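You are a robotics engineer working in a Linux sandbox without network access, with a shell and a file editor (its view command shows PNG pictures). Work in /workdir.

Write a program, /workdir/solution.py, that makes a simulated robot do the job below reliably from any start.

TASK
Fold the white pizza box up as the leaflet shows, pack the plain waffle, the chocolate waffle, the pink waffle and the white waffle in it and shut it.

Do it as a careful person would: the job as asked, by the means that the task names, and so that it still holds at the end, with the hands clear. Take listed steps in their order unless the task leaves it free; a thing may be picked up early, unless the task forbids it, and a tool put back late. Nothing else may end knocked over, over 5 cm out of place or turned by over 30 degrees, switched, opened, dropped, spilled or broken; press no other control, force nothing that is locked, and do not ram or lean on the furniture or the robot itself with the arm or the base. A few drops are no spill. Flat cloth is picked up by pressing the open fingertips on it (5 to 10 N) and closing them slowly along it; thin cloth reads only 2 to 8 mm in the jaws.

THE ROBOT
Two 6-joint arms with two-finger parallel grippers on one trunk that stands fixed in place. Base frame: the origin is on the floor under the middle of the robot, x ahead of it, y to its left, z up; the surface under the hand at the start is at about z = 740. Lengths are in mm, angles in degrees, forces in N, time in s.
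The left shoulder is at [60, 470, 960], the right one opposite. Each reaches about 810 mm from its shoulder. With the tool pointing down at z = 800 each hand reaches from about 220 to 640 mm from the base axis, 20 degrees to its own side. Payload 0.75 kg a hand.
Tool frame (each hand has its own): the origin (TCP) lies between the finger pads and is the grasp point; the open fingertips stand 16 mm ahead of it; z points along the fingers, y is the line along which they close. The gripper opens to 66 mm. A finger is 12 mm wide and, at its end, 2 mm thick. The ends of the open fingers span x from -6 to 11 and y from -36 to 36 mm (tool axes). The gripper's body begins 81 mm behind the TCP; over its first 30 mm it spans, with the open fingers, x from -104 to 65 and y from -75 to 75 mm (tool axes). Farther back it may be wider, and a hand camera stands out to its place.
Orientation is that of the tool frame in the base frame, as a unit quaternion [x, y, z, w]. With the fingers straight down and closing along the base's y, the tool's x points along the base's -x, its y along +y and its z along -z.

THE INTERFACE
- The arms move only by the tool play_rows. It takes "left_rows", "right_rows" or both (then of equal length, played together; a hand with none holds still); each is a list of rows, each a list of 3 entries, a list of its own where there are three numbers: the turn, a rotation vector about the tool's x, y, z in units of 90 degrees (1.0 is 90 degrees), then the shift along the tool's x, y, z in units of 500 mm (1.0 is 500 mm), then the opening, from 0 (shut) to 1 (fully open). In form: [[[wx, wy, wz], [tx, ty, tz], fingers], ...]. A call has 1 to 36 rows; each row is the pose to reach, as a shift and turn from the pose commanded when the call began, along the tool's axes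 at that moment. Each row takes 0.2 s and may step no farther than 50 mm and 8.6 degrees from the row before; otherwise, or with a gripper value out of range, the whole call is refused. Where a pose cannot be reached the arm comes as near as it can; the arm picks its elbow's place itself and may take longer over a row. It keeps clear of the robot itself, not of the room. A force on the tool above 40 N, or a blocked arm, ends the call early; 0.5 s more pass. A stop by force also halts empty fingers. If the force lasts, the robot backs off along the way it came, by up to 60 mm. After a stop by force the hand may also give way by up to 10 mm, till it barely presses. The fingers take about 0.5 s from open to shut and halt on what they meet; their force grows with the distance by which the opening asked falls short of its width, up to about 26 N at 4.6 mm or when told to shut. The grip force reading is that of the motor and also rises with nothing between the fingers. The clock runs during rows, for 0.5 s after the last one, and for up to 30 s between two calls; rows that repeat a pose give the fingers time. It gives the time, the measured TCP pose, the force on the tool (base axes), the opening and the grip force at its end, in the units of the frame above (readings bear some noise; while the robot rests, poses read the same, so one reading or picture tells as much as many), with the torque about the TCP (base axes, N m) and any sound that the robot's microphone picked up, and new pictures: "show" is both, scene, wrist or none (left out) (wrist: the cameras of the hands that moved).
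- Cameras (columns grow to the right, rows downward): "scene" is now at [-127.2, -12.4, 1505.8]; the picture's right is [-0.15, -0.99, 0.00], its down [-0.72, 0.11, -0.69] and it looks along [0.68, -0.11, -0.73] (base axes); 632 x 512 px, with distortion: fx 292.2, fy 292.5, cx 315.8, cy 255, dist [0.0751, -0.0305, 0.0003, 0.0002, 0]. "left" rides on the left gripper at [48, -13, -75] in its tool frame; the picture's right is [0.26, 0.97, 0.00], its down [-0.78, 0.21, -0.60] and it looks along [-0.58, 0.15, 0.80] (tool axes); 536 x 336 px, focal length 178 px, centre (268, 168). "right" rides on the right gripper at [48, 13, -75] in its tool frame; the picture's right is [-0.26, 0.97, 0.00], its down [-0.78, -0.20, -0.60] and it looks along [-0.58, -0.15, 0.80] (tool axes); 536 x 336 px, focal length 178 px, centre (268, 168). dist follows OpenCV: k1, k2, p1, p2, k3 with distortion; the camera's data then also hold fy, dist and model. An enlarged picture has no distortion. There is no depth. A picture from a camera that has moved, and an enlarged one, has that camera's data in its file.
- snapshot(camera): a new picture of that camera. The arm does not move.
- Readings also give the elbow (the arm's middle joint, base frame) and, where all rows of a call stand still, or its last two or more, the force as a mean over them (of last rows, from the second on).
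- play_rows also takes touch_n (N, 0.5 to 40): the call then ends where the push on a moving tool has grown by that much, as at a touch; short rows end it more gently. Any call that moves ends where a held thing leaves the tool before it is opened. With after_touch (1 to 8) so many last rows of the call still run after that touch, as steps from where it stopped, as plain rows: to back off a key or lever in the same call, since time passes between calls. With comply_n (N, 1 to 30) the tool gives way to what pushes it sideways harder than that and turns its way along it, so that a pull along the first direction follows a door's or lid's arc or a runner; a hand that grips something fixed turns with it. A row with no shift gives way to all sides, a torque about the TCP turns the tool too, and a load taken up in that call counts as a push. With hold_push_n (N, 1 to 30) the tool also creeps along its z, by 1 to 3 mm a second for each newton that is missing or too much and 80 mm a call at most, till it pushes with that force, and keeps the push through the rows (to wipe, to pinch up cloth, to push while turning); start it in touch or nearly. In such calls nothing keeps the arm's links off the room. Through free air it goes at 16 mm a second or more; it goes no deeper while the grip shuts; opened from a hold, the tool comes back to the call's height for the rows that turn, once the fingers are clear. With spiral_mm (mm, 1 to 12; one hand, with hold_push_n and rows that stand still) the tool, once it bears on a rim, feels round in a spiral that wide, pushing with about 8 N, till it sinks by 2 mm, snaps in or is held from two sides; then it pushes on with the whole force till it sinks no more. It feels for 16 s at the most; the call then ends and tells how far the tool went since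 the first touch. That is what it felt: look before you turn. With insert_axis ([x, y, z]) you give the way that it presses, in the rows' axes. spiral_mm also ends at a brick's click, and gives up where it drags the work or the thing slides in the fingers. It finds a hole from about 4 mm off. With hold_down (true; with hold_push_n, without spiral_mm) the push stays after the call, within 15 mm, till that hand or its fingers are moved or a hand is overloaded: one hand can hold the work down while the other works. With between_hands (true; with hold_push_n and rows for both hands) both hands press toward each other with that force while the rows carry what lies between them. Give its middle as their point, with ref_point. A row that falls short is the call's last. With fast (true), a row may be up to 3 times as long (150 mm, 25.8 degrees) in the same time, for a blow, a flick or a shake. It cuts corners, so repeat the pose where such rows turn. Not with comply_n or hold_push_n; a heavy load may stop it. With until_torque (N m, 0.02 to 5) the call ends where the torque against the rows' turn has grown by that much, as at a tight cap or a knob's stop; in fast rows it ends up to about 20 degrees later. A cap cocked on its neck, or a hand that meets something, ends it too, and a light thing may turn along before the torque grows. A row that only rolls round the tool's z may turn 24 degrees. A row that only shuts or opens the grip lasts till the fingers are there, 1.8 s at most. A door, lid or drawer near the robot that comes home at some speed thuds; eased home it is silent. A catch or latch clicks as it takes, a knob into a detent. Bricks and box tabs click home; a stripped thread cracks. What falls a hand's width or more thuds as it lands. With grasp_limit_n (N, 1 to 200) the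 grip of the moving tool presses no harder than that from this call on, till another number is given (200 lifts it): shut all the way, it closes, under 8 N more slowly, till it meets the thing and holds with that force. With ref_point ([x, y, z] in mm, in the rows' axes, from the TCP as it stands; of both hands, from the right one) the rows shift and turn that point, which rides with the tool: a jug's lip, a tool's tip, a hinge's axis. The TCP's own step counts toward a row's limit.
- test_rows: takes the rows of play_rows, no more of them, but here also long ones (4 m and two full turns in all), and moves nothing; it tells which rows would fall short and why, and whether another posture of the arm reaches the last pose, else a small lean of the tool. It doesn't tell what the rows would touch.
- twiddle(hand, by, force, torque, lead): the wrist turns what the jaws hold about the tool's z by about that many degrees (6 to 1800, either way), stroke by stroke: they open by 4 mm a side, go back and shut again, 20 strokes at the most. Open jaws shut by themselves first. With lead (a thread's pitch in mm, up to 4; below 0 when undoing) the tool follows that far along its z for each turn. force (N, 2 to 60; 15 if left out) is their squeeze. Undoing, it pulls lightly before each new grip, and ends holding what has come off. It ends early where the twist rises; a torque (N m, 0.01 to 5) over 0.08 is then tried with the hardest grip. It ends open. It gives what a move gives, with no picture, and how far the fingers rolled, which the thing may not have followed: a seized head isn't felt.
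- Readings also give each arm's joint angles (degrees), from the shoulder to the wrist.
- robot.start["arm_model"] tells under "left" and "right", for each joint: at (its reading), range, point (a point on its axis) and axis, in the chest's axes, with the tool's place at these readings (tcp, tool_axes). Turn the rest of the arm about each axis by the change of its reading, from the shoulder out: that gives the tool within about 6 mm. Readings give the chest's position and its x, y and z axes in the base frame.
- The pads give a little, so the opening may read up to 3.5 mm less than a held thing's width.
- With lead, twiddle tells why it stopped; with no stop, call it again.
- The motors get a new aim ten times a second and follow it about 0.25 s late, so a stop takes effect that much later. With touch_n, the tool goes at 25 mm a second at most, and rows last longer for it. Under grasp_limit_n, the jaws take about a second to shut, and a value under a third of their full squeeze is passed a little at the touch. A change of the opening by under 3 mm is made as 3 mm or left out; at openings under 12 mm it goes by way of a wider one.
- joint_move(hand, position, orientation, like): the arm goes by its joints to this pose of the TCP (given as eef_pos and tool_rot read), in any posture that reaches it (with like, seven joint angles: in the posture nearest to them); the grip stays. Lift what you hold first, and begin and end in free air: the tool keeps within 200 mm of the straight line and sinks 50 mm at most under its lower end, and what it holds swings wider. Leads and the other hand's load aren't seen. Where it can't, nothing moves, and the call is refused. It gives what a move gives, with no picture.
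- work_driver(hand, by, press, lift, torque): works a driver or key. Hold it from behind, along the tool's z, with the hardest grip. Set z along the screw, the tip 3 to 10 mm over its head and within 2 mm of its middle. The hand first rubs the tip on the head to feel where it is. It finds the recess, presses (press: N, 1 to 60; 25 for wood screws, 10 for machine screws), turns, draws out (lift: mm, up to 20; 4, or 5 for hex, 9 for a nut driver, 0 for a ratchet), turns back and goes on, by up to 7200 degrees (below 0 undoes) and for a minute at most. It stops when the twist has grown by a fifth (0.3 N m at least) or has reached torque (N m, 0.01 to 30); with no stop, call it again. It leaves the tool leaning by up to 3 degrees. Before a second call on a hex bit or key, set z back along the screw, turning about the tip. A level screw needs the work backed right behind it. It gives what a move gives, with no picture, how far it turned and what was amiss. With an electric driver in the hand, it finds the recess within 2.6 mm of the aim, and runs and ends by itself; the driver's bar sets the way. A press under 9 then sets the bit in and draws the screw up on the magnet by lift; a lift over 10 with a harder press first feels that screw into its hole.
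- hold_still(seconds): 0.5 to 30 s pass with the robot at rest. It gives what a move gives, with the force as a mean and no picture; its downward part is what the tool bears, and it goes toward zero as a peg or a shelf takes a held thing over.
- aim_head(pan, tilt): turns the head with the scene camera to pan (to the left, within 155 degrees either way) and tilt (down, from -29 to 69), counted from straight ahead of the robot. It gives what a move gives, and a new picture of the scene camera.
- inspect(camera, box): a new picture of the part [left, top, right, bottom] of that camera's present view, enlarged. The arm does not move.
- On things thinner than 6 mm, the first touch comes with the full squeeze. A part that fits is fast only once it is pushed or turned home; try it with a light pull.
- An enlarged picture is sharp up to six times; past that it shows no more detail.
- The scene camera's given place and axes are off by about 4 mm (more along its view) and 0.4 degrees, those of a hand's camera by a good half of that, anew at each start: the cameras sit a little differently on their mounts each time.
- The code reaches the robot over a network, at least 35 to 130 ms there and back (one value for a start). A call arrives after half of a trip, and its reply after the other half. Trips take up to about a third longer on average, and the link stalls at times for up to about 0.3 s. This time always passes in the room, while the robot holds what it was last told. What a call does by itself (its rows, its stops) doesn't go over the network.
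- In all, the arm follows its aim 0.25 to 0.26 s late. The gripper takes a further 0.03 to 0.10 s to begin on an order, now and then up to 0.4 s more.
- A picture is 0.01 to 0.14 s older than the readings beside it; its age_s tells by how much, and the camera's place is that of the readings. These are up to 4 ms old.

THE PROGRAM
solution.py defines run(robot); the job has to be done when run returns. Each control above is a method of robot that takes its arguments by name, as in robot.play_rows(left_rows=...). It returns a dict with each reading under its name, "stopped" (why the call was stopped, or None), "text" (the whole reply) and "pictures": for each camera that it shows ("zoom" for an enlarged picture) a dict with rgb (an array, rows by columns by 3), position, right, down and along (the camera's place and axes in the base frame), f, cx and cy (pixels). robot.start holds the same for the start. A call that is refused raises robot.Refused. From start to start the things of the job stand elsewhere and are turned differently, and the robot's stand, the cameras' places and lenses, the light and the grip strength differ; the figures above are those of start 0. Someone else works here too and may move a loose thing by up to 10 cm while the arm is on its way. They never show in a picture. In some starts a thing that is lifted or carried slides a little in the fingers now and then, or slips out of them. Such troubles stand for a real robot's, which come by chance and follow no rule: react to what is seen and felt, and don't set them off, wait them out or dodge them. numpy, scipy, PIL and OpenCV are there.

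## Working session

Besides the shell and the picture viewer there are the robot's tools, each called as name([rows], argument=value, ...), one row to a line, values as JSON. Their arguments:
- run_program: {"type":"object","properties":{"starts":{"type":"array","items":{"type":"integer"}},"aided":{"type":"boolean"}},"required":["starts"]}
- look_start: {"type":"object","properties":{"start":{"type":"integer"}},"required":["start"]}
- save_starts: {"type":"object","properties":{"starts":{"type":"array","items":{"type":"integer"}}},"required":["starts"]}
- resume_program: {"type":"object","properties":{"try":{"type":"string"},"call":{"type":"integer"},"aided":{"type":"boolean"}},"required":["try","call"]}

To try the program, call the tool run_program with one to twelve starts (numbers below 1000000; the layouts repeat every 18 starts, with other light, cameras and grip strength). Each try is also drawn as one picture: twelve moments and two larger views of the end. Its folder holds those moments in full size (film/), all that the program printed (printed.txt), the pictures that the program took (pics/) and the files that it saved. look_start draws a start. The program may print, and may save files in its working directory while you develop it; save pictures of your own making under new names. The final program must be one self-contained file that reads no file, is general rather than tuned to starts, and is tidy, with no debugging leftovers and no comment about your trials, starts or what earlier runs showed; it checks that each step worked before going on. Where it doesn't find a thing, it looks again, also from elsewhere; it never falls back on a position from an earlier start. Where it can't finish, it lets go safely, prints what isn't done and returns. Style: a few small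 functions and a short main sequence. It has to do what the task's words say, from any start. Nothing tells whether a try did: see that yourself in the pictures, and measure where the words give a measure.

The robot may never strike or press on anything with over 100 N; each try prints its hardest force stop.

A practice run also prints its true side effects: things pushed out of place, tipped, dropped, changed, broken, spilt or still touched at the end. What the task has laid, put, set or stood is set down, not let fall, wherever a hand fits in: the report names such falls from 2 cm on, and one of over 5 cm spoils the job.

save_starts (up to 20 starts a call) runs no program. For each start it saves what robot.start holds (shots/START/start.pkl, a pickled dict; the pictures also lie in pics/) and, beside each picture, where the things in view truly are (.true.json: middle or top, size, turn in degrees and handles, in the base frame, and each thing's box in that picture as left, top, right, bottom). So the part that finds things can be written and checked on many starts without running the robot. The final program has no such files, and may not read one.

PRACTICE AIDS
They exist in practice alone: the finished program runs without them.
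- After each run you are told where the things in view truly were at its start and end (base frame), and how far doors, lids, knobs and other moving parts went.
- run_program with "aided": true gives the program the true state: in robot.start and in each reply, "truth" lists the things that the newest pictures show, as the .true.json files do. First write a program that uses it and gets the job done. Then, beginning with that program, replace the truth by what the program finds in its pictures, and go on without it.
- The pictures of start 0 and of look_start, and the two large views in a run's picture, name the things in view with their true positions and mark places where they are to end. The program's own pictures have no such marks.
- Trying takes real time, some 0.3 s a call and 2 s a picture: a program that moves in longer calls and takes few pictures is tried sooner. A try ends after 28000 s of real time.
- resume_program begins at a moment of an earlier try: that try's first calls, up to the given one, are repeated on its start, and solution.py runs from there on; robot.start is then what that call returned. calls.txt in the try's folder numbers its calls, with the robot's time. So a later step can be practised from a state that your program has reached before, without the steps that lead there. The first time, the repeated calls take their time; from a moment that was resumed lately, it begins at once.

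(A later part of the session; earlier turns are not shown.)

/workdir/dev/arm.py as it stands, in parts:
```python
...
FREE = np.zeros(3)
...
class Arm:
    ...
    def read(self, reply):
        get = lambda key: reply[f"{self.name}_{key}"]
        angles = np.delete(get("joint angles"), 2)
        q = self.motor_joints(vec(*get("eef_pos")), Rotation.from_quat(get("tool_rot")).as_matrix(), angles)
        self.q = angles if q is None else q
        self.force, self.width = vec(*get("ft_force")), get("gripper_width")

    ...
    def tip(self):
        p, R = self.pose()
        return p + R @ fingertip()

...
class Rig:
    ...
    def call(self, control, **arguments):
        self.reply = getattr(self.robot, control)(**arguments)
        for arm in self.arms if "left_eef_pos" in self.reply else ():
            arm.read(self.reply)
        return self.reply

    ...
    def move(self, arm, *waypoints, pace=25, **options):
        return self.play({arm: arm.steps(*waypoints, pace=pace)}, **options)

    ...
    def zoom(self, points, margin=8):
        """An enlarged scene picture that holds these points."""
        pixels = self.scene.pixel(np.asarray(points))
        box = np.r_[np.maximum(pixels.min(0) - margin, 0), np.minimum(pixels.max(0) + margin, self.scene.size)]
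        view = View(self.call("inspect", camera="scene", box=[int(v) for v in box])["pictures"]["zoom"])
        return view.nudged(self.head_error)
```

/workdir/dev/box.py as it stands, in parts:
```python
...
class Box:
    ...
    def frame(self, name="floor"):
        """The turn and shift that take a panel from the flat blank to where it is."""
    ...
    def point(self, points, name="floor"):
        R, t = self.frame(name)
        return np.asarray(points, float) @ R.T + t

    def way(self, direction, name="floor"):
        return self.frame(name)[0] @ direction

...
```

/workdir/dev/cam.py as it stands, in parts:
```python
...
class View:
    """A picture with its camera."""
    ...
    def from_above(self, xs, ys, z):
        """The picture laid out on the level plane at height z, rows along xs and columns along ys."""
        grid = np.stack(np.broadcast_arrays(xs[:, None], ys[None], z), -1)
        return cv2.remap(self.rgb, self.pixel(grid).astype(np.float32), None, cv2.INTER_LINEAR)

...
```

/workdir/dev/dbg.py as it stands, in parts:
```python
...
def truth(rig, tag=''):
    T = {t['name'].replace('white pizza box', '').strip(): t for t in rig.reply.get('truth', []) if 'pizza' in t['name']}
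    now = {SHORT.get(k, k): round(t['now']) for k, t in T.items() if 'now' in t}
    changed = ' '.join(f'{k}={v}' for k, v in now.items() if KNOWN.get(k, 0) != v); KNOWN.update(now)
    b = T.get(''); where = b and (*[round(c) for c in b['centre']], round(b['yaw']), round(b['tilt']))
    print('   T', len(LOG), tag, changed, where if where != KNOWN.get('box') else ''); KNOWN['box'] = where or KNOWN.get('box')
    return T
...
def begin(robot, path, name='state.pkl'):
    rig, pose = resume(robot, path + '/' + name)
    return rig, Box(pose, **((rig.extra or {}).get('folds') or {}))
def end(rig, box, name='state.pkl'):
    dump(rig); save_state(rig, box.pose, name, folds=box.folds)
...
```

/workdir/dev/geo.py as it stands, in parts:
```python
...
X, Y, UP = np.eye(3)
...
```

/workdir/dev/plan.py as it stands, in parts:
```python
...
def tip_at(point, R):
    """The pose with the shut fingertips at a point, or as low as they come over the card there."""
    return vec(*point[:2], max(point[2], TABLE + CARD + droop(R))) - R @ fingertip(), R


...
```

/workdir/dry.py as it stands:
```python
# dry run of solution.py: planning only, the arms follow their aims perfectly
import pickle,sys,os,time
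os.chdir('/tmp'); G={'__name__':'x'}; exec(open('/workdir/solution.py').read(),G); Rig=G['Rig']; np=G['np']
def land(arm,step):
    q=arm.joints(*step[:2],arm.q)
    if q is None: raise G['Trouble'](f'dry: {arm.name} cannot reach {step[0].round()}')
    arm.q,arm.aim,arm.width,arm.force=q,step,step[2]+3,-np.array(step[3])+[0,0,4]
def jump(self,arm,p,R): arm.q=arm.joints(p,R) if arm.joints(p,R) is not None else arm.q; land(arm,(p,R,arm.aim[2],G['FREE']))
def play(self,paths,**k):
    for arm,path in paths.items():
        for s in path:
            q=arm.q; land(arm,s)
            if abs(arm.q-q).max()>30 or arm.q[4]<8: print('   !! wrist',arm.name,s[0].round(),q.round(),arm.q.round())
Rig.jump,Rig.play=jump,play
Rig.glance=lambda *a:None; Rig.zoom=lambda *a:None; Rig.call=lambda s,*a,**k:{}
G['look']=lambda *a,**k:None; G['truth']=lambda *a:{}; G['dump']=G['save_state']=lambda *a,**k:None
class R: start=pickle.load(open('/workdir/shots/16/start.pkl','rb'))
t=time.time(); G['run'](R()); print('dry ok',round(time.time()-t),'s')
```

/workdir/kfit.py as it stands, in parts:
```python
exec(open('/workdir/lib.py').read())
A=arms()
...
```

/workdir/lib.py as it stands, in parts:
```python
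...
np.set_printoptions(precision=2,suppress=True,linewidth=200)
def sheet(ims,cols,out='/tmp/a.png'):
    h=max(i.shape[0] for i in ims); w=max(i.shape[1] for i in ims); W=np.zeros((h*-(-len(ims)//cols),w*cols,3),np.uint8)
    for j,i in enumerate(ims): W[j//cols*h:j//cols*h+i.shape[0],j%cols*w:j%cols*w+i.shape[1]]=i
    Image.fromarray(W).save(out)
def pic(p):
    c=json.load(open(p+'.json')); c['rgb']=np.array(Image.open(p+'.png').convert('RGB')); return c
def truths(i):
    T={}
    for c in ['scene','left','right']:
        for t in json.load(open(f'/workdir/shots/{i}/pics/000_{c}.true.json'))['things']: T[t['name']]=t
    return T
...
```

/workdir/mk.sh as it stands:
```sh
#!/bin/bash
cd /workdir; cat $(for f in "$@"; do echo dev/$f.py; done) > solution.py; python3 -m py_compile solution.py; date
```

resume_program(try="046_start16", call=573, aided=true)

```text
start 16: the program ran to its end; ended at 885 s after 35 calls; force stops 0; side effects: waffle box front is still touched; waffle box lid is still touched; picture: runs/047_start16/film.png
truly, at the start (base frame, mm): white pizza box middle [408.0, 100.0, 741.0], turned 178.0 degrees; plain waffle middle [346.0, -306.0, 760.0], turned -92.0 degrees; white pizza box inside top [408.0, 98.0, 743.0], turned 178.0 degrees; chocolate waffle middle [430.0, -314.0, 760.0], turned -99.0 degrees; pink waffle middle [513.0, -322.0, 760.0], turned -93.0 degrees; white waffle middle [597.0, -330.0, 760.0], turned -97.0 degrees; power valve middle [350.0, -453.0, 792.0], turned -90.0 degrees; power valve middle [415.0, -453.0, 792.0], turned -90.0 degrees; power valve middle [480.0, -453.0, 792.0], turned -90.0 degrees; waffle board middle [472.0, -318.0, 745.0], turned -95.0 degrees; rectifier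 valve middle [415.0, -518.0, 792.0], turned -90.0 degrees; small valve middle [260.0, -445.0, 778.0], turned -90.0 degrees; white pizza box back wall middle [404.0, -4.0, 741.0], turned to -0.0 degrees (shut 90.0, open 0.0); white pizza box right back ear middle [273.0, 2.0, 741.0], turned to 0.0 degrees (shut 90.0, open 0.0); white pizza box right side middle [277.0, 105.0, 741.0], turned to 0.0 degrees (shut 90.0, open 0.0); small valve middle [350.0, -518.0, 778.0], turned -90.0 degrees
truly, at the end (base frame, mm): white pizza box middle [373.0, 143.0, 742.0], turned -179.0 degrees; plain waffle middle [346.0, -306.0, 760.0], turned -92.0 degrees; white pizza box inside top [373.0, 141.0, 743.0], turned -179.0 degrees; chocolate waffle middle [430.0, -314.0, 760.0], turned -99.0 degrees; pink waffle middle [513.0, -322.0, 760.0], turned -93.0 degrees; white waffle middle [597.0, -330.0, 760.0], turned -97.0 degrees; white pizza box wall top middle [371.0, 219.0, 792.0], turned to 76.7 degrees (shut 90.0, open 0.0); white pizza box lid flap middle [373.0, 144.0, 896.0], turned to 98.4 degrees (shut 90.0, open 0.0); white pizza box front wall middle [371.0, 222.0, 767.0], turned to 89.6 degrees (shut 90.0, open 0.0); white pizza box inner wall middle [371.0, 215.0, 769.0], turned to 102.2 degrees (shut 90.0, open 0.0); white pizza box lid middle [374.0, 87.0, 849.0], turned to 56.9 degrees (shut 90.0, open 0.0); white pizza box right front ear middle [293.0, 217.0, 767.0], turned to 89.6 degrees (shut 90.0, open 0.0); white pizza box left lid wing middle [472.0, 106.0, 841.0], turned to 99.5 degrees (shut 90.0, open 0.0); white pizza box right lid wing middle [275.0, 102.0, 841.0], turned to 99.8 degrees (shut 90.0, open 0.0); white pizza box left side middle [480.0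, 145.0, 767.0], turned to 89.1 degrees (shut 90.0, open 0.0); white pizza box right side middle [266.0, 140.0, 767.0], turned to 89.4 degrees (shut 90.0, open 0.0)
truly, parts that move: white pizza box back wall turns from 90 (shut) to 0 (open) degrees: -0 at the start, -0.1 to 90.5 on the way, 85.2 at the end; white pizza box right back ear turns from 90 (shut) to 0 (open) degrees: 0 at the start, 0 to 90.8 on the way, 90.8 at the end; white pizza box right side turns from 90 (shut) to 0 (open) degrees: 0 at the start, 0 to 89.5 on the way, 89.4 at the end; white pizza box wall top turns from 90 (shut) to 0 (open) degrees: 79 at the start, 76.7 to 79 on the way, 76.7 at the end; white pizza box inner wall turns from 90 (shut) to 0 (open) degrees: 100.1 at the start, 100.1 to 102.3 on the way, 102.2 at the end; white pizza box front wall turns from 90 (shut) to 0 (open) degrees: 89.5 at the start, 89.5 to 90.5 on the way, 89.6 at the end; white pizza box left side turns from 90 (shut) to 0 (open) degrees: 88.8 at the start, 88.8 to 89.1 on the way, 89.1 at the end; white pizza box left back ear turns from 90 (shut) to 0 (open) degrees: 85.3 at the start, 85.2 to 90.1 on the way, 89.2 at the end
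   easiest 10 [0, 90]
   easiest 0 [0, -90]
   T 10 0 lag [-1.  1.  1.] H [ 1.  1. 10.] top=77 fw=90 flap=99 iw=102 lid=3 RFe=90 Lw=100 Rw=100 bw=63 Ls=89 (373, 142, 742, -179, 0)
   T 12 5 lag [-2.  2. -0.] H [ 1. -0. 11.] lid=4 bw=84 LBe=89 RBe=91 
   T 14 10 lag [-11.   7.  -1.] H [-0.  2. 14.] lid=40 bw=90 LBe=90 (373, 142, 744, -179, 2)
   T 16 15 lag [-11.   6.  -1.] H [-1.  2. 13.] lid=48 
   T 18 16 lag [-11.   7.  -0.] H [-1.  2. 11.] lid=55 
   T 20 17 lag [-11.   6.  -1.] H [-0.  0. 12.] lid=62 
   T 22 18 lag [-11.   6.  -2.] H [ 1.  1. 11.] lid=68 (373, 142, 743, -179, 1)
   T 24 19 lag [-11.   4.  -3.] H [ 1. -0. 11.] lid=74 
   T 26 20 lag [-10.   4.  -2.] H [ 1. -0. 10.] lid=79 (373, 143, 742, -179, 0)
   T 28 21 lag [-10.   3.  -3.] H [ 1. -1. 11.] flap=98 lid=85 (373, 143, 741, -179, 0)
   T 30 deeper lag [-9.  3. -4.] H [ 0. -0. 11.] lid=87 
STATE s1.pkl at call 603
   T 32 off lag [-3.  1. -1.] H [ 2.  0. 10.] lid=68 bw=85 LBe=89 (373, 143, 742, -179, 0)
   T 35 later lag [-1.  1. -3.] H [ 0.  0. 10.] lid=57 Rs=89 
STATE state.pkl at call 608
```

```bash
cd /workdir
cat > dev/e26.py <<'E'


def run(robot):
    rig, box = begin(robot, '047_start16', 's1.pkl')
    holder, arm = rig.left, rig.right
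    def see(tag=''):
        rig.zoom(box.point([(-110, -90, 0), (110, 120, 0), (-110, 100, 100), (110, -90, 0)]), 0); truth(rig, f'{tag} tip {(box.frame()[0].T @ (arm.tip() - box.frame()[1])).round()} F {arm.force.round()} H {holder.force.round()}')
    try:
        p = arm.aim[0]
        for f in (5, 10, 16):
            rig.move(arm, (p - f / 3 * UP, None, None, -f * UP), (), pace=2); see(f'push {f}')
        rig.move(holder, (None, None, None, FREE), (holder.aim[0] + 20 * UP - 20 * box.way(Y),))
        R = holder.aim[1]; q = tip_at(box.point((0, -58, 53)), R)[0]
        rig.move(holder, (q + 20 * UP,), (q,), pace=4); see('front')
        rig.move(arm, (p + 30 * UP, None, None, FREE), (p + 80 * UP + 60 * box.way(Y),), pace=10); see('R off')
        for d, f in ((2, 3), (5, 6), (8, 10), (10, 15)):
            rig.move(holder, (q - d * UP, None, None, -f * UP), (), pace=2); see(f'L {d} {f}')
        rig.call('hold_still', seconds=20); see('dwell')
        rig.move(holder, (q + 10 * UP, None, None, FREE), (), pace=3); see('off')
        rig.move(holder, (q + 80 * UP - 80 * box.way(Y),)); rig.call('hold_still', seconds=3); see('later')
    finally:
        end(rig, box)
E
./mk.sh geo cam blank arm calib box look plan moves dbg e26 && python3 dry.py
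```

```text
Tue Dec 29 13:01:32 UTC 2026
   !! wrist right [382. 118. 802.] [ 22.  -1. 102.  -0.  80.  22.] [55. 58. 51. 31. 46. 42.]
   !! wrist left [379. 230. 807.] [55. 33. 52. -0. 97. 55.] [ 22.  23. 121.  58.  41. -27.]
dry ok 0 s
```

resume_program(try="047_start16", call=603, aided=true)

```text
start 16: the program ran to its end; ended at 924 s after 26 calls; force stops 0; side effects: none; picture: runs/048_start16/film.png
truly, at the start (base frame, mm): white pizza box middle [408.0, 100.0, 741.0], turned 178.0 degrees; plain waffle middle [346.0, -306.0, 760.0], turned -92.0 degrees; white pizza box inside top [408.0, 98.0, 743.0], turned 178.0 degrees; chocolate waffle middle [430.0, -314.0, 760.0], turned -99.0 degrees; pink waffle middle [513.0, -322.0, 760.0], turned -93.0 degrees; white waffle middle [597.0, -330.0, 760.0], turned -97.0 degrees; power valve middle [350.0, -453.0, 792.0], turned -90.0 degrees; power valve middle [415.0, -453.0, 792.0], turned -90.0 degrees; power valve middle [480.0, -453.0, 792.0], turned -90.0 degrees; waffle board middle [472.0, -318.0, 745.0], turned -95.0 degrees; rectifier valve middle [415.0, -518.0, 792.0], turned -90.0 degrees; small valve middle [260.0, -445.0, 778.0], turned -90.0 degrees; white pizza box back wall middle [404.0, -4.0, 741.0], turned to -0.0 degrees (shut 90.0, open 0.0); white pizza box right back ear middle [273.0, 2.0, 741.0], turned to 0.0 degrees (shut 90.0, open 0.0); white pizza box right side middle [277.0, 105.0, 741.0], turned to 0.0 degrees (shut 90.0, open 0.0); small valve middle [350.0, -518.0, 778.0], turned -90.0 degrees
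truly, at the end (base frame, mm): white pizza box middle [368.0, 142.0, 741.0], turned -179.0 degrees; plain waffle middle [346.0, -306.0, 760.0], turned -92.0 degrees; white pizza box inside top [368.0, 141.0, 743.0], turned -179.0 degrees; chocolate waffle middle [430.0, -314.0, 760.0], turned -99.0 degrees; pink waffle middle [513.0, -322.0, 760.0], turned -93.0 degrees; white waffle middle [597.0, -330.0, 760.0], turned -97.0 degrees; white pizza box lid middle [369.0, 58.0, 851.0], turned to 56.7 degrees (shut 90.0, open 0.0); white pizza box lid flap middle [369.0, 101.0, 911.0], turned to 98.4 degrees (shut 90.0, open 0.0); white pizza box left lid wing middle [468.0, 78.0, 848.0], turned to 99.5 degrees (shut 90.0, open 0.0); white pizza box right lid wing middle [270.0, 75.0, 848.0], turned to 99.8 degrees (shut 90.0, open 0.0); white pizza box wall top middle [367.0, 218.0, 792.0], turned to 87.2 degrees (shut 90.0, open 0.0); white pizza box back wall middle [370.0, 48.0, 762.0], turned to 52.9 degrees (shut 90.0, open 0.0); white pizza box front wall middle [367.0, 222.0, 767.0], turned to 89.4 degrees (shut 90.0, open 0.0); white pizza box inner wall middle [367.0, 214.0, 767.0], turned to 91.9 degrees (shut 90.0, open 0.0); white pizza box left back ear middle [448.0, 66.0, 767.0], turned to 87.0 degrees (shut 90.0, open 0.0); white pizza box right back ear middle [291.0, 65.0, 767.0], turned to 88.7 degrees (shut 90.0, open 0.0)
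truly, parts that move: white pizza box back wall turns from 90 (shut) to 0 (open) degrees: -0 at the start, -0 to 90.5 on the way, 52.9 at the end; white pizza box right back ear turns from 90 (shut) to 0 (open) degrees: 0 at the start, 0 to 90.8 on the way, 88.7 at the end; white pizza box right side turns from 90 (shut) to 0 (open) degrees: 0 at the start, 0 to 89.5 on the way, 89.4 at the end; white pizza box wall top turns from 90 (shut) to 0 (open) degrees: 76.8 at the start, 76.7 to 88.4 on the way, 87.2 at the end; white pizza box inner wall turns from 90 (shut) to 0 (open) degrees: 102.2 at the start, 91.9 to 102.2 on the way, 91.9 at the end; white pizza box front wall turns from 90 (shut) to 0 (open) degrees: 89.6 at the start, 89.4 to 90.5 on the way, 89.4 at the end; white pizza box left side turns from 90 (shut) to 0 (open) degrees: 88.8 at the start, 88.8 to 89.6 on the way, 89.6 at the end; white pizza box left back ear turns from 90 (shut) to 0 (open) degrees: 86 at the start, 86 to 90.1 on the way, 87 at the end
   T 2 push 5 tip [-8. 21. 50.] F [4. 3. 9.] H [ 1. -1. 10.] top=77 lid=92 fw=90 iw=102 flap=99 bw=90 RFe=90 LBe=90 Lw=100 RBe=91 (373, 143, 741, -179, 0)
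   T 4 push 10 tip [-8. 21. 50.] F [ 5.  6. 15.] H [ 1. -0. 10.]  
   T 6 push 16 tip [-8. 21. 50.] F [ 5.  6. 21.] H [ 1.  0. 10.]  
   T 9 front tip [-7. 21. 50.] F [ 4.  4. 21.] H [ 1. -0.  3.]  
   T 11 R off tip [ -1.  76. 133.] F [ 6.  8. -3.] H [ 2. -1.  3.] flap=98 bw=89 Ls=90 Rw=100 (368, 140, 741, -179, 0)
   T 13 L 2 3 tip [ -1.  77. 133.] F [ 6.  7. -2.] H [-5.  3.  5.] lid=93 (369, 140, 742, -179, 0)
   T 15 L 5 6 tip [ -1.  77. 133.] F [ 6.  6. -2.] H [-3.  2. 13.] lid=94 (369, 140, 741, -179, 0)
   T 17 L 8 10 tip [ -1.  77. 133.] F [ 5.  6. -2.] H [-2.  3. 24.] top=80 iw=99 
   T 19 L 10 15 tip [ -1.  77. 133.] F [ 5.  7. -2.] H [-1. -0. 27.] top=83 iw=96 (369, 140, 742, -179, 0)
   T 21 dwell tip [ -1.  77. 137.] F [ 2.  3. -1.] H [-2.  0. 29.] top=88 iw=92 (369, 140, 741, -179, 0)
   T 23 off tip [ -1.  77. 137.] F [ 2.  2. -0.] H [ 2. -1. -3.] top=87 fw=89 lid=89 bw=87 (368, 141, 741, -179, 0)
   T 26 later tip [ -1.  77. 138.] F [ 2.  2. -0.] H [ 4. -1. -3.] lid=57 bw=53 LBe=87 RBe=89 (368, 142, 741, -179, 0)
STATE state.pkl at call 629
```

```bash
cd /workdir
python3 - <<'E'
exec(open('/workdir/lib.py').read())
ims=[]
for i in range(18):
    T=truths(i)
    s=' '.join(f"{k[:2]}({t['centre'][0]:.0f},{t['centre'][1]:.0f},{t['yaw']:.0f})" for k,t in sorted(T.items(),key=lambda kt:kt[1].get('centre',[0])[0]) if 'waffle' in k)
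    b=T['white pizza box']; lf=T.get('box leaflet')
    print(i,s,'box',b['centre'][:2],b['yaw'],'leaf',lf and (lf['centre'],lf.get('size'),lf['yaw']), 'rmax',round(max(np.hypot(t['centre'][0]-60,t['centre'][1]+470) for k,t in T.items() if 'waffle' in k)))
    v=View(pic(f'/workdir/shots/{i}/pics/000_scene'))
    im=v.from_above(np.arange(860,120,-2.),np.arange(560,-560,-2.),745); cv2.putText(im,str(i),(4,20),0,.7,(0,255,0),2); ims.append(im)
sheet(ims[:9],3,'/tmp/a.png'); sheet(ims[9:],3,'/tmp/b.png')
E
```

```text
0 pl(272,-261,-90) ch(356,-265,-97) wa(398,-267,-93) pi(440,-269,-91) wh(524,-273,-95) box [429.0, 166.0] -177.0 leaf None rmax 504
1 pl(419,-281,-82) ch(503,-274,-89) pi(587,-267,-83) wh(671,-260,-87) box [396.0, 40.0] 22.0 leaf None rmax 646
2 wh(339,-275,91) pi(423,-270,95) ch(506,-265,89) pl(590,-260,96) box [434.0, 112.0] 168.0 leaf None rmax 570
3 wh(348,-259,84) pi(432,-264,88) wa(474,-267,86) ch(516,-270,82) pl(600,-275,89) box [423.0, 181.0] 170.0 leaf None rmax 574
4 pl(327,-293,-86) ch(411,-292,-93) wa(453,-291,-89) pi(495,-290,-87) wh(579,-289,-91) box [395.0, 137.0] 174.0 leaf None rmax 550
5 wh(318,-352,96) pi(401,-340,100) ch(484,-329,94) pl(567,-317,101) box [429.0, 78.0] 167.0 leaf None rmax 530
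6 wh(410,-274,77) pi(492,-290,81) ch(574,-307,75) pl(657,-323,82) box [438.0, 133.0] 164.0 leaf None rmax 615
7 pl(314,-262,-106) ch(394,-289,-113) wa(433,-303,-109) pi(473,-316,-107) wh(553,-344,-111) box [455.0, 11.0] -16.0 leaf None rmax 509
8 pl(321,-315,-84) ch(405,-310,-91) wa(447,-308,-87) pi(489,-306,-85) wh(573,-301,-89) box [436.0, 107.0] 166.0 leaf None rmax 540
9 pl(400,-301,-83) ch(484,-296,-90) pi(568,-290,-84) wh(651,-284,-88) box [465.0, 90.0] -179.0 leaf None rmax 620
10 pl(435,-284,-82) ch(518,-277,-89) pi(602,-269,-83) wh(686,-262,-87) box [384.0, 179.0] 175.0 leaf None rmax 660
11 pl(327,-236,-87) ch(411,-236,-94) pi(495,-237,-88) wh(579,-238,-92) box [401.0, 162.0] 159.0 leaf None rmax 568
12 wh(379,-265,85) pi(463,-270,89) wa(505,-273,87) ch(547,-275,83) pl(631,-280,90) box [431.0, 150.0] 150.0 leaf None rmax 602
13 wh(364,-284,91) pi(448,-279,95) wa(490,-277,93) ch(532,-275,89) pl(616,-270,96) box [462.0, 124.0] 141.0 leaf None rmax 591
14 wh(512,-277,91) pi(596,-272,95) ch(680,-268,89) pl(764,-263,96) box [383.0, 198.0] -173.0 leaf None rmax 734
15 wh(330,-280,89) pi(414,-278,93) ch(498,-277,87) pl(582,-276,94) box [444.0, 21.0] -24.0 leaf None rmax 557
16 pl(346,-306,-92) ch(430,-314,-99) wa(472,-318,-95) pi(513,-322,-93) wh(597,-330,-97) box [408.0, 100.0] 178.0 leaf None rmax 555
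17 pl(333,-330,-85) ch(417,-327,-92) wa(459,-325,-88) pi(501,-324,-86) wh(585,-320,-90) box [476.0, 105.0] -179.0 leaf None rmax 546
```

View /tmp/a.png

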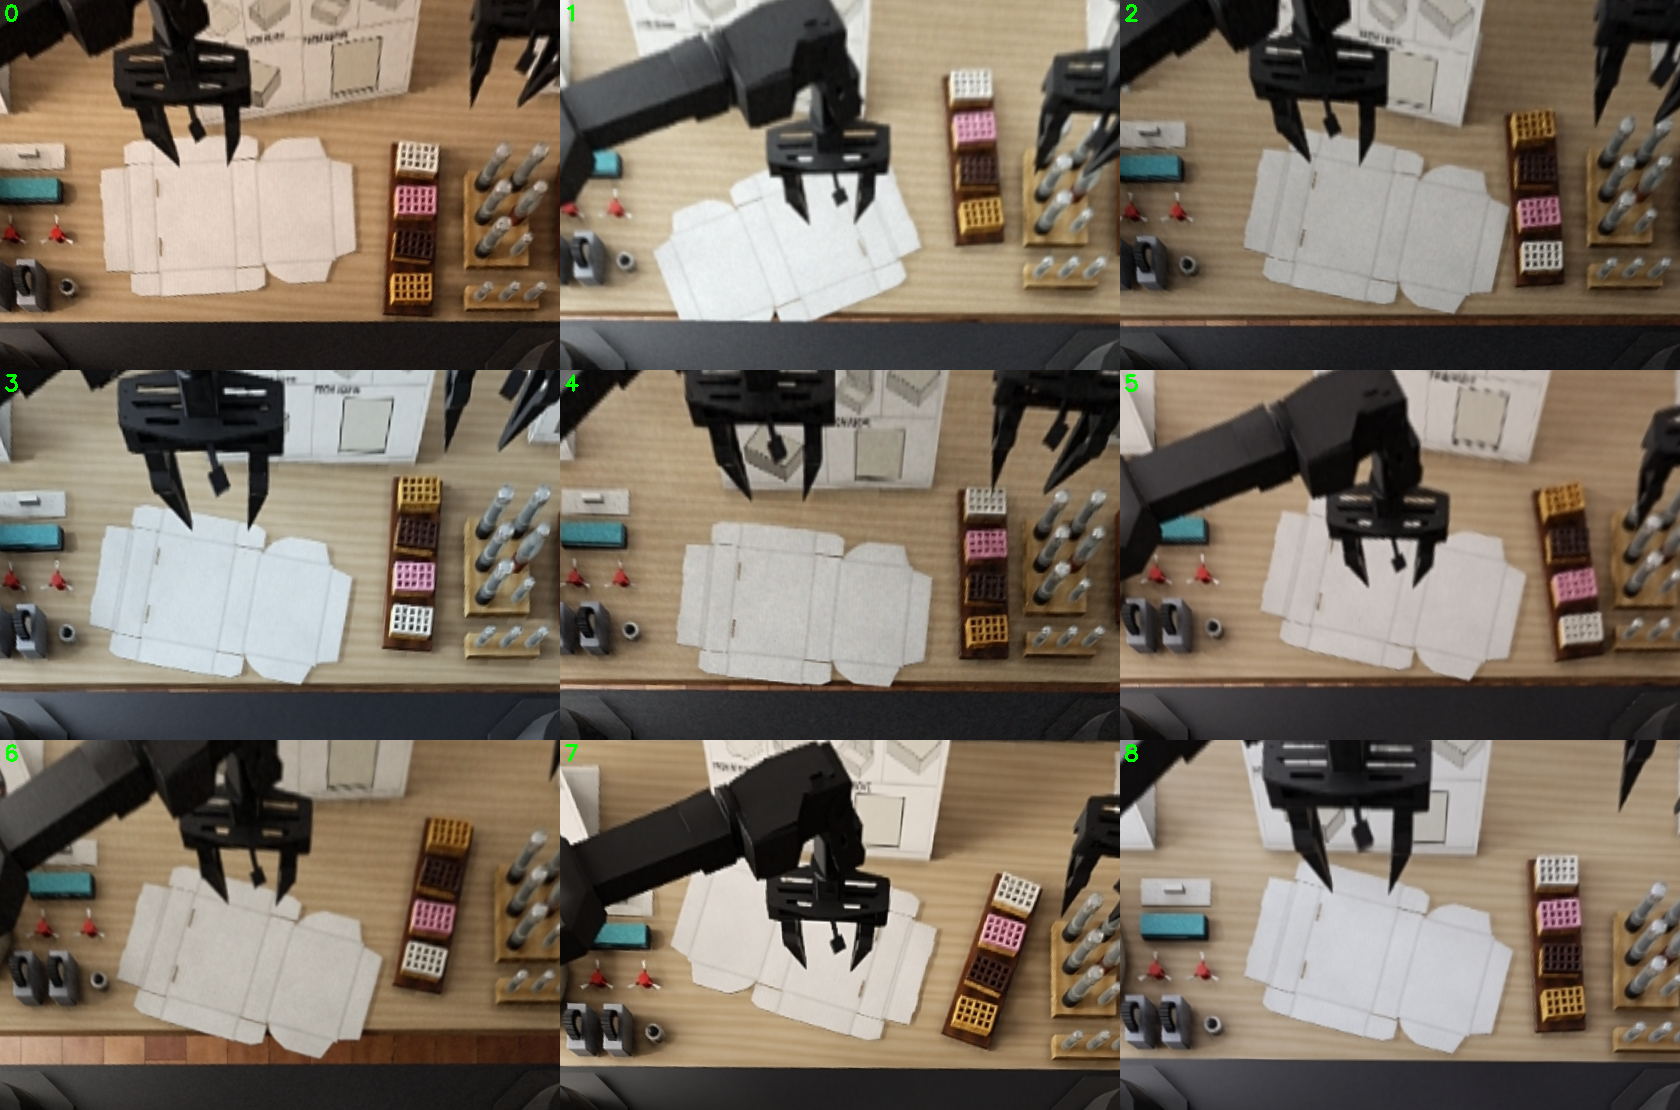

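View /tmp/b.png

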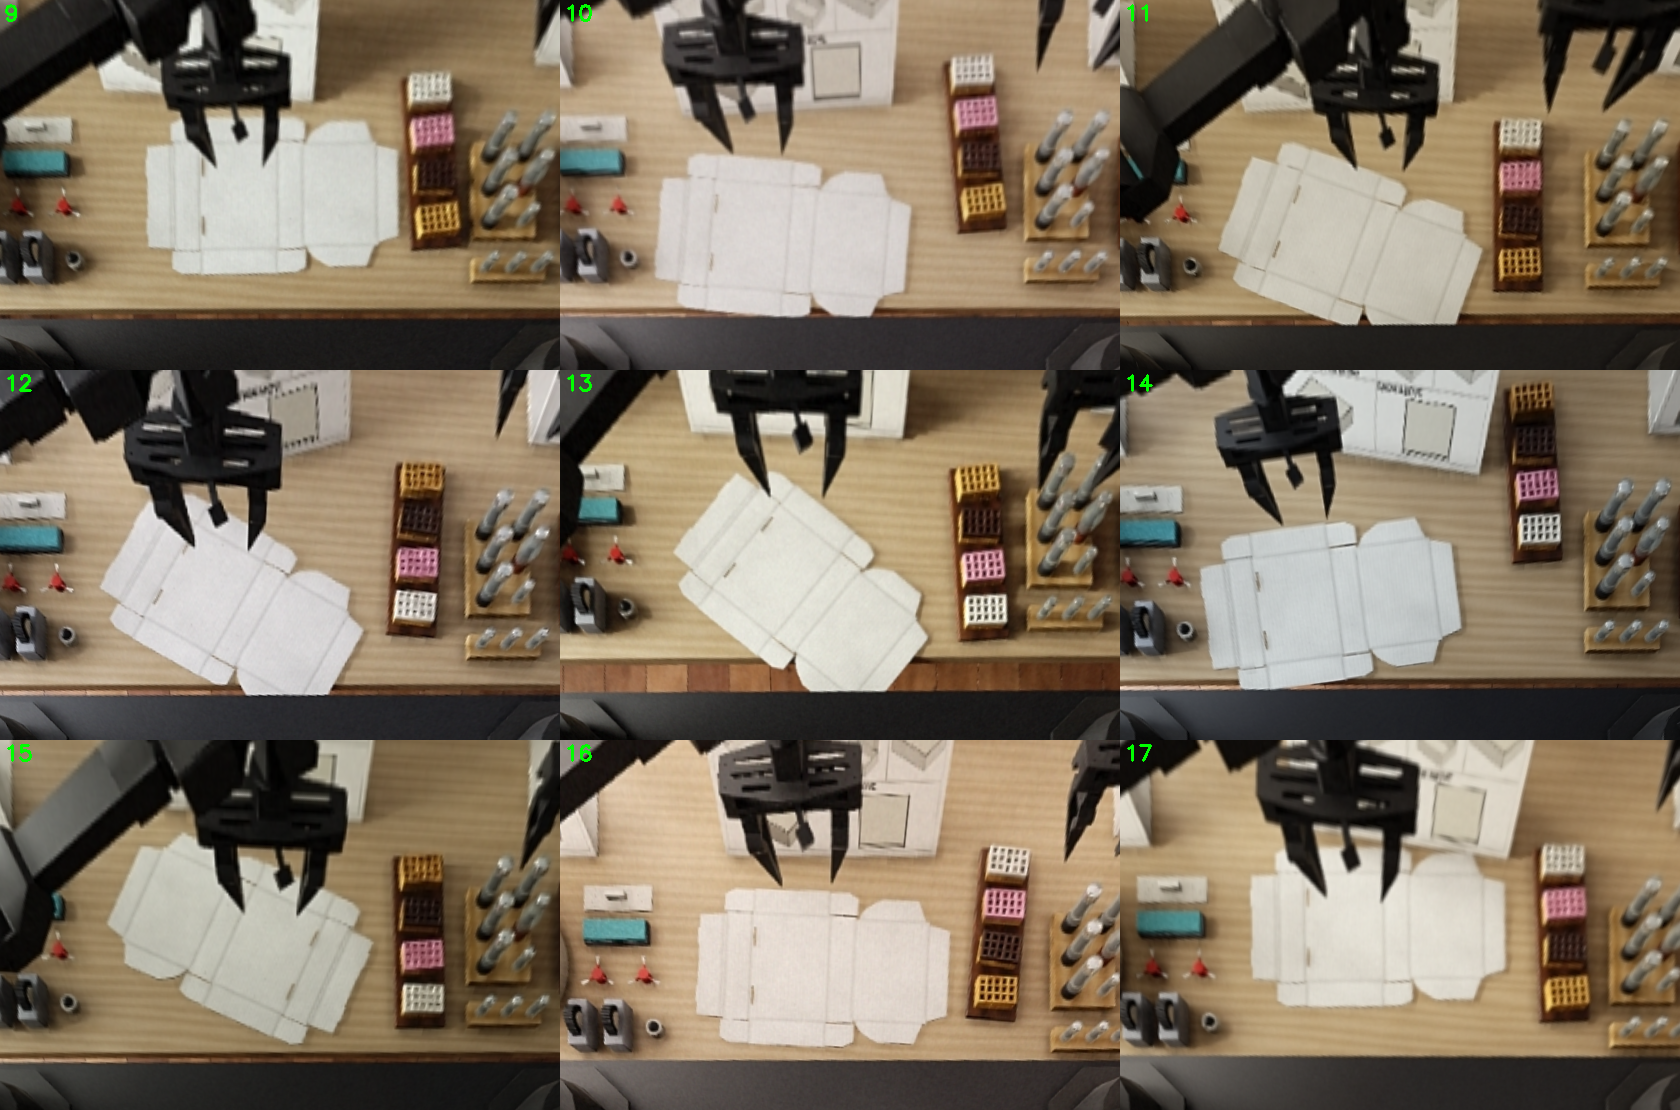

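```bash
cd /workdir && ls dev && wc -l dev/*.py && cat mk.sh
```

```text
arm.py
base.py
blank.py
box.py
calib.py
cam.py
dbg.py
e1.py
e10.py
e11.py
e12.py
e13.py
e14.py
e15.py
e16.py
e17.py
e18.py
e19.py
e2.py
e20.py
e21.py
e22.py
e23.py
e24.py
e25.py
e26.py
e3.py
e4.py
e5.py
e6.py
e7.py
e8.py
e9.py
exp.py
fit.py
geo.py
kin.py
look.py
moves.py
plan.py
  218 dev/arm.py
   60 dev/base.py
   67 dev/blank.py
  172 dev/box.py
   89 dev/calib.py
   66 dev/cam.py
   90 dev/dbg.py
   15 dev/e1.py
   66 dev/e10.py
   32 dev/e11.py
   15 dev/e12.py
   25 dev/e13.py
   20 dev/e14.py
   14 dev/e15.py
   20 dev/e16.py
   32 dev/e17.py
   23 dev/e18.py
   31 dev/e19.py
   19 dev/e2.py
   31 dev/e20.py
   21 dev/e21.py
   16 dev/e22.py
   47 dev/e23.py
   53 dev/e24.py
   37 dev/e25.py
   22 dev/e26.py
   22 dev/e3.py
   31 dev/e4.py
   40 dev/e5.py
   18 dev/e6.py
   19 dev/e7.py
   25 dev/e8.py
   45 dev/e9.py
   14 dev/exp.py
    3 dev/fit.py
   74 dev/geo.py
   22 dev/kin.py
   17 dev/look.py
  186 dev/moves.py
   87 dev/plan.py
 1904 total
#!/bin/bash
cd /workdir; cat $(for f in "$@"; do echo dev/$f.py; done) > solution.py; python3 -m py_compile solution.py; date
```

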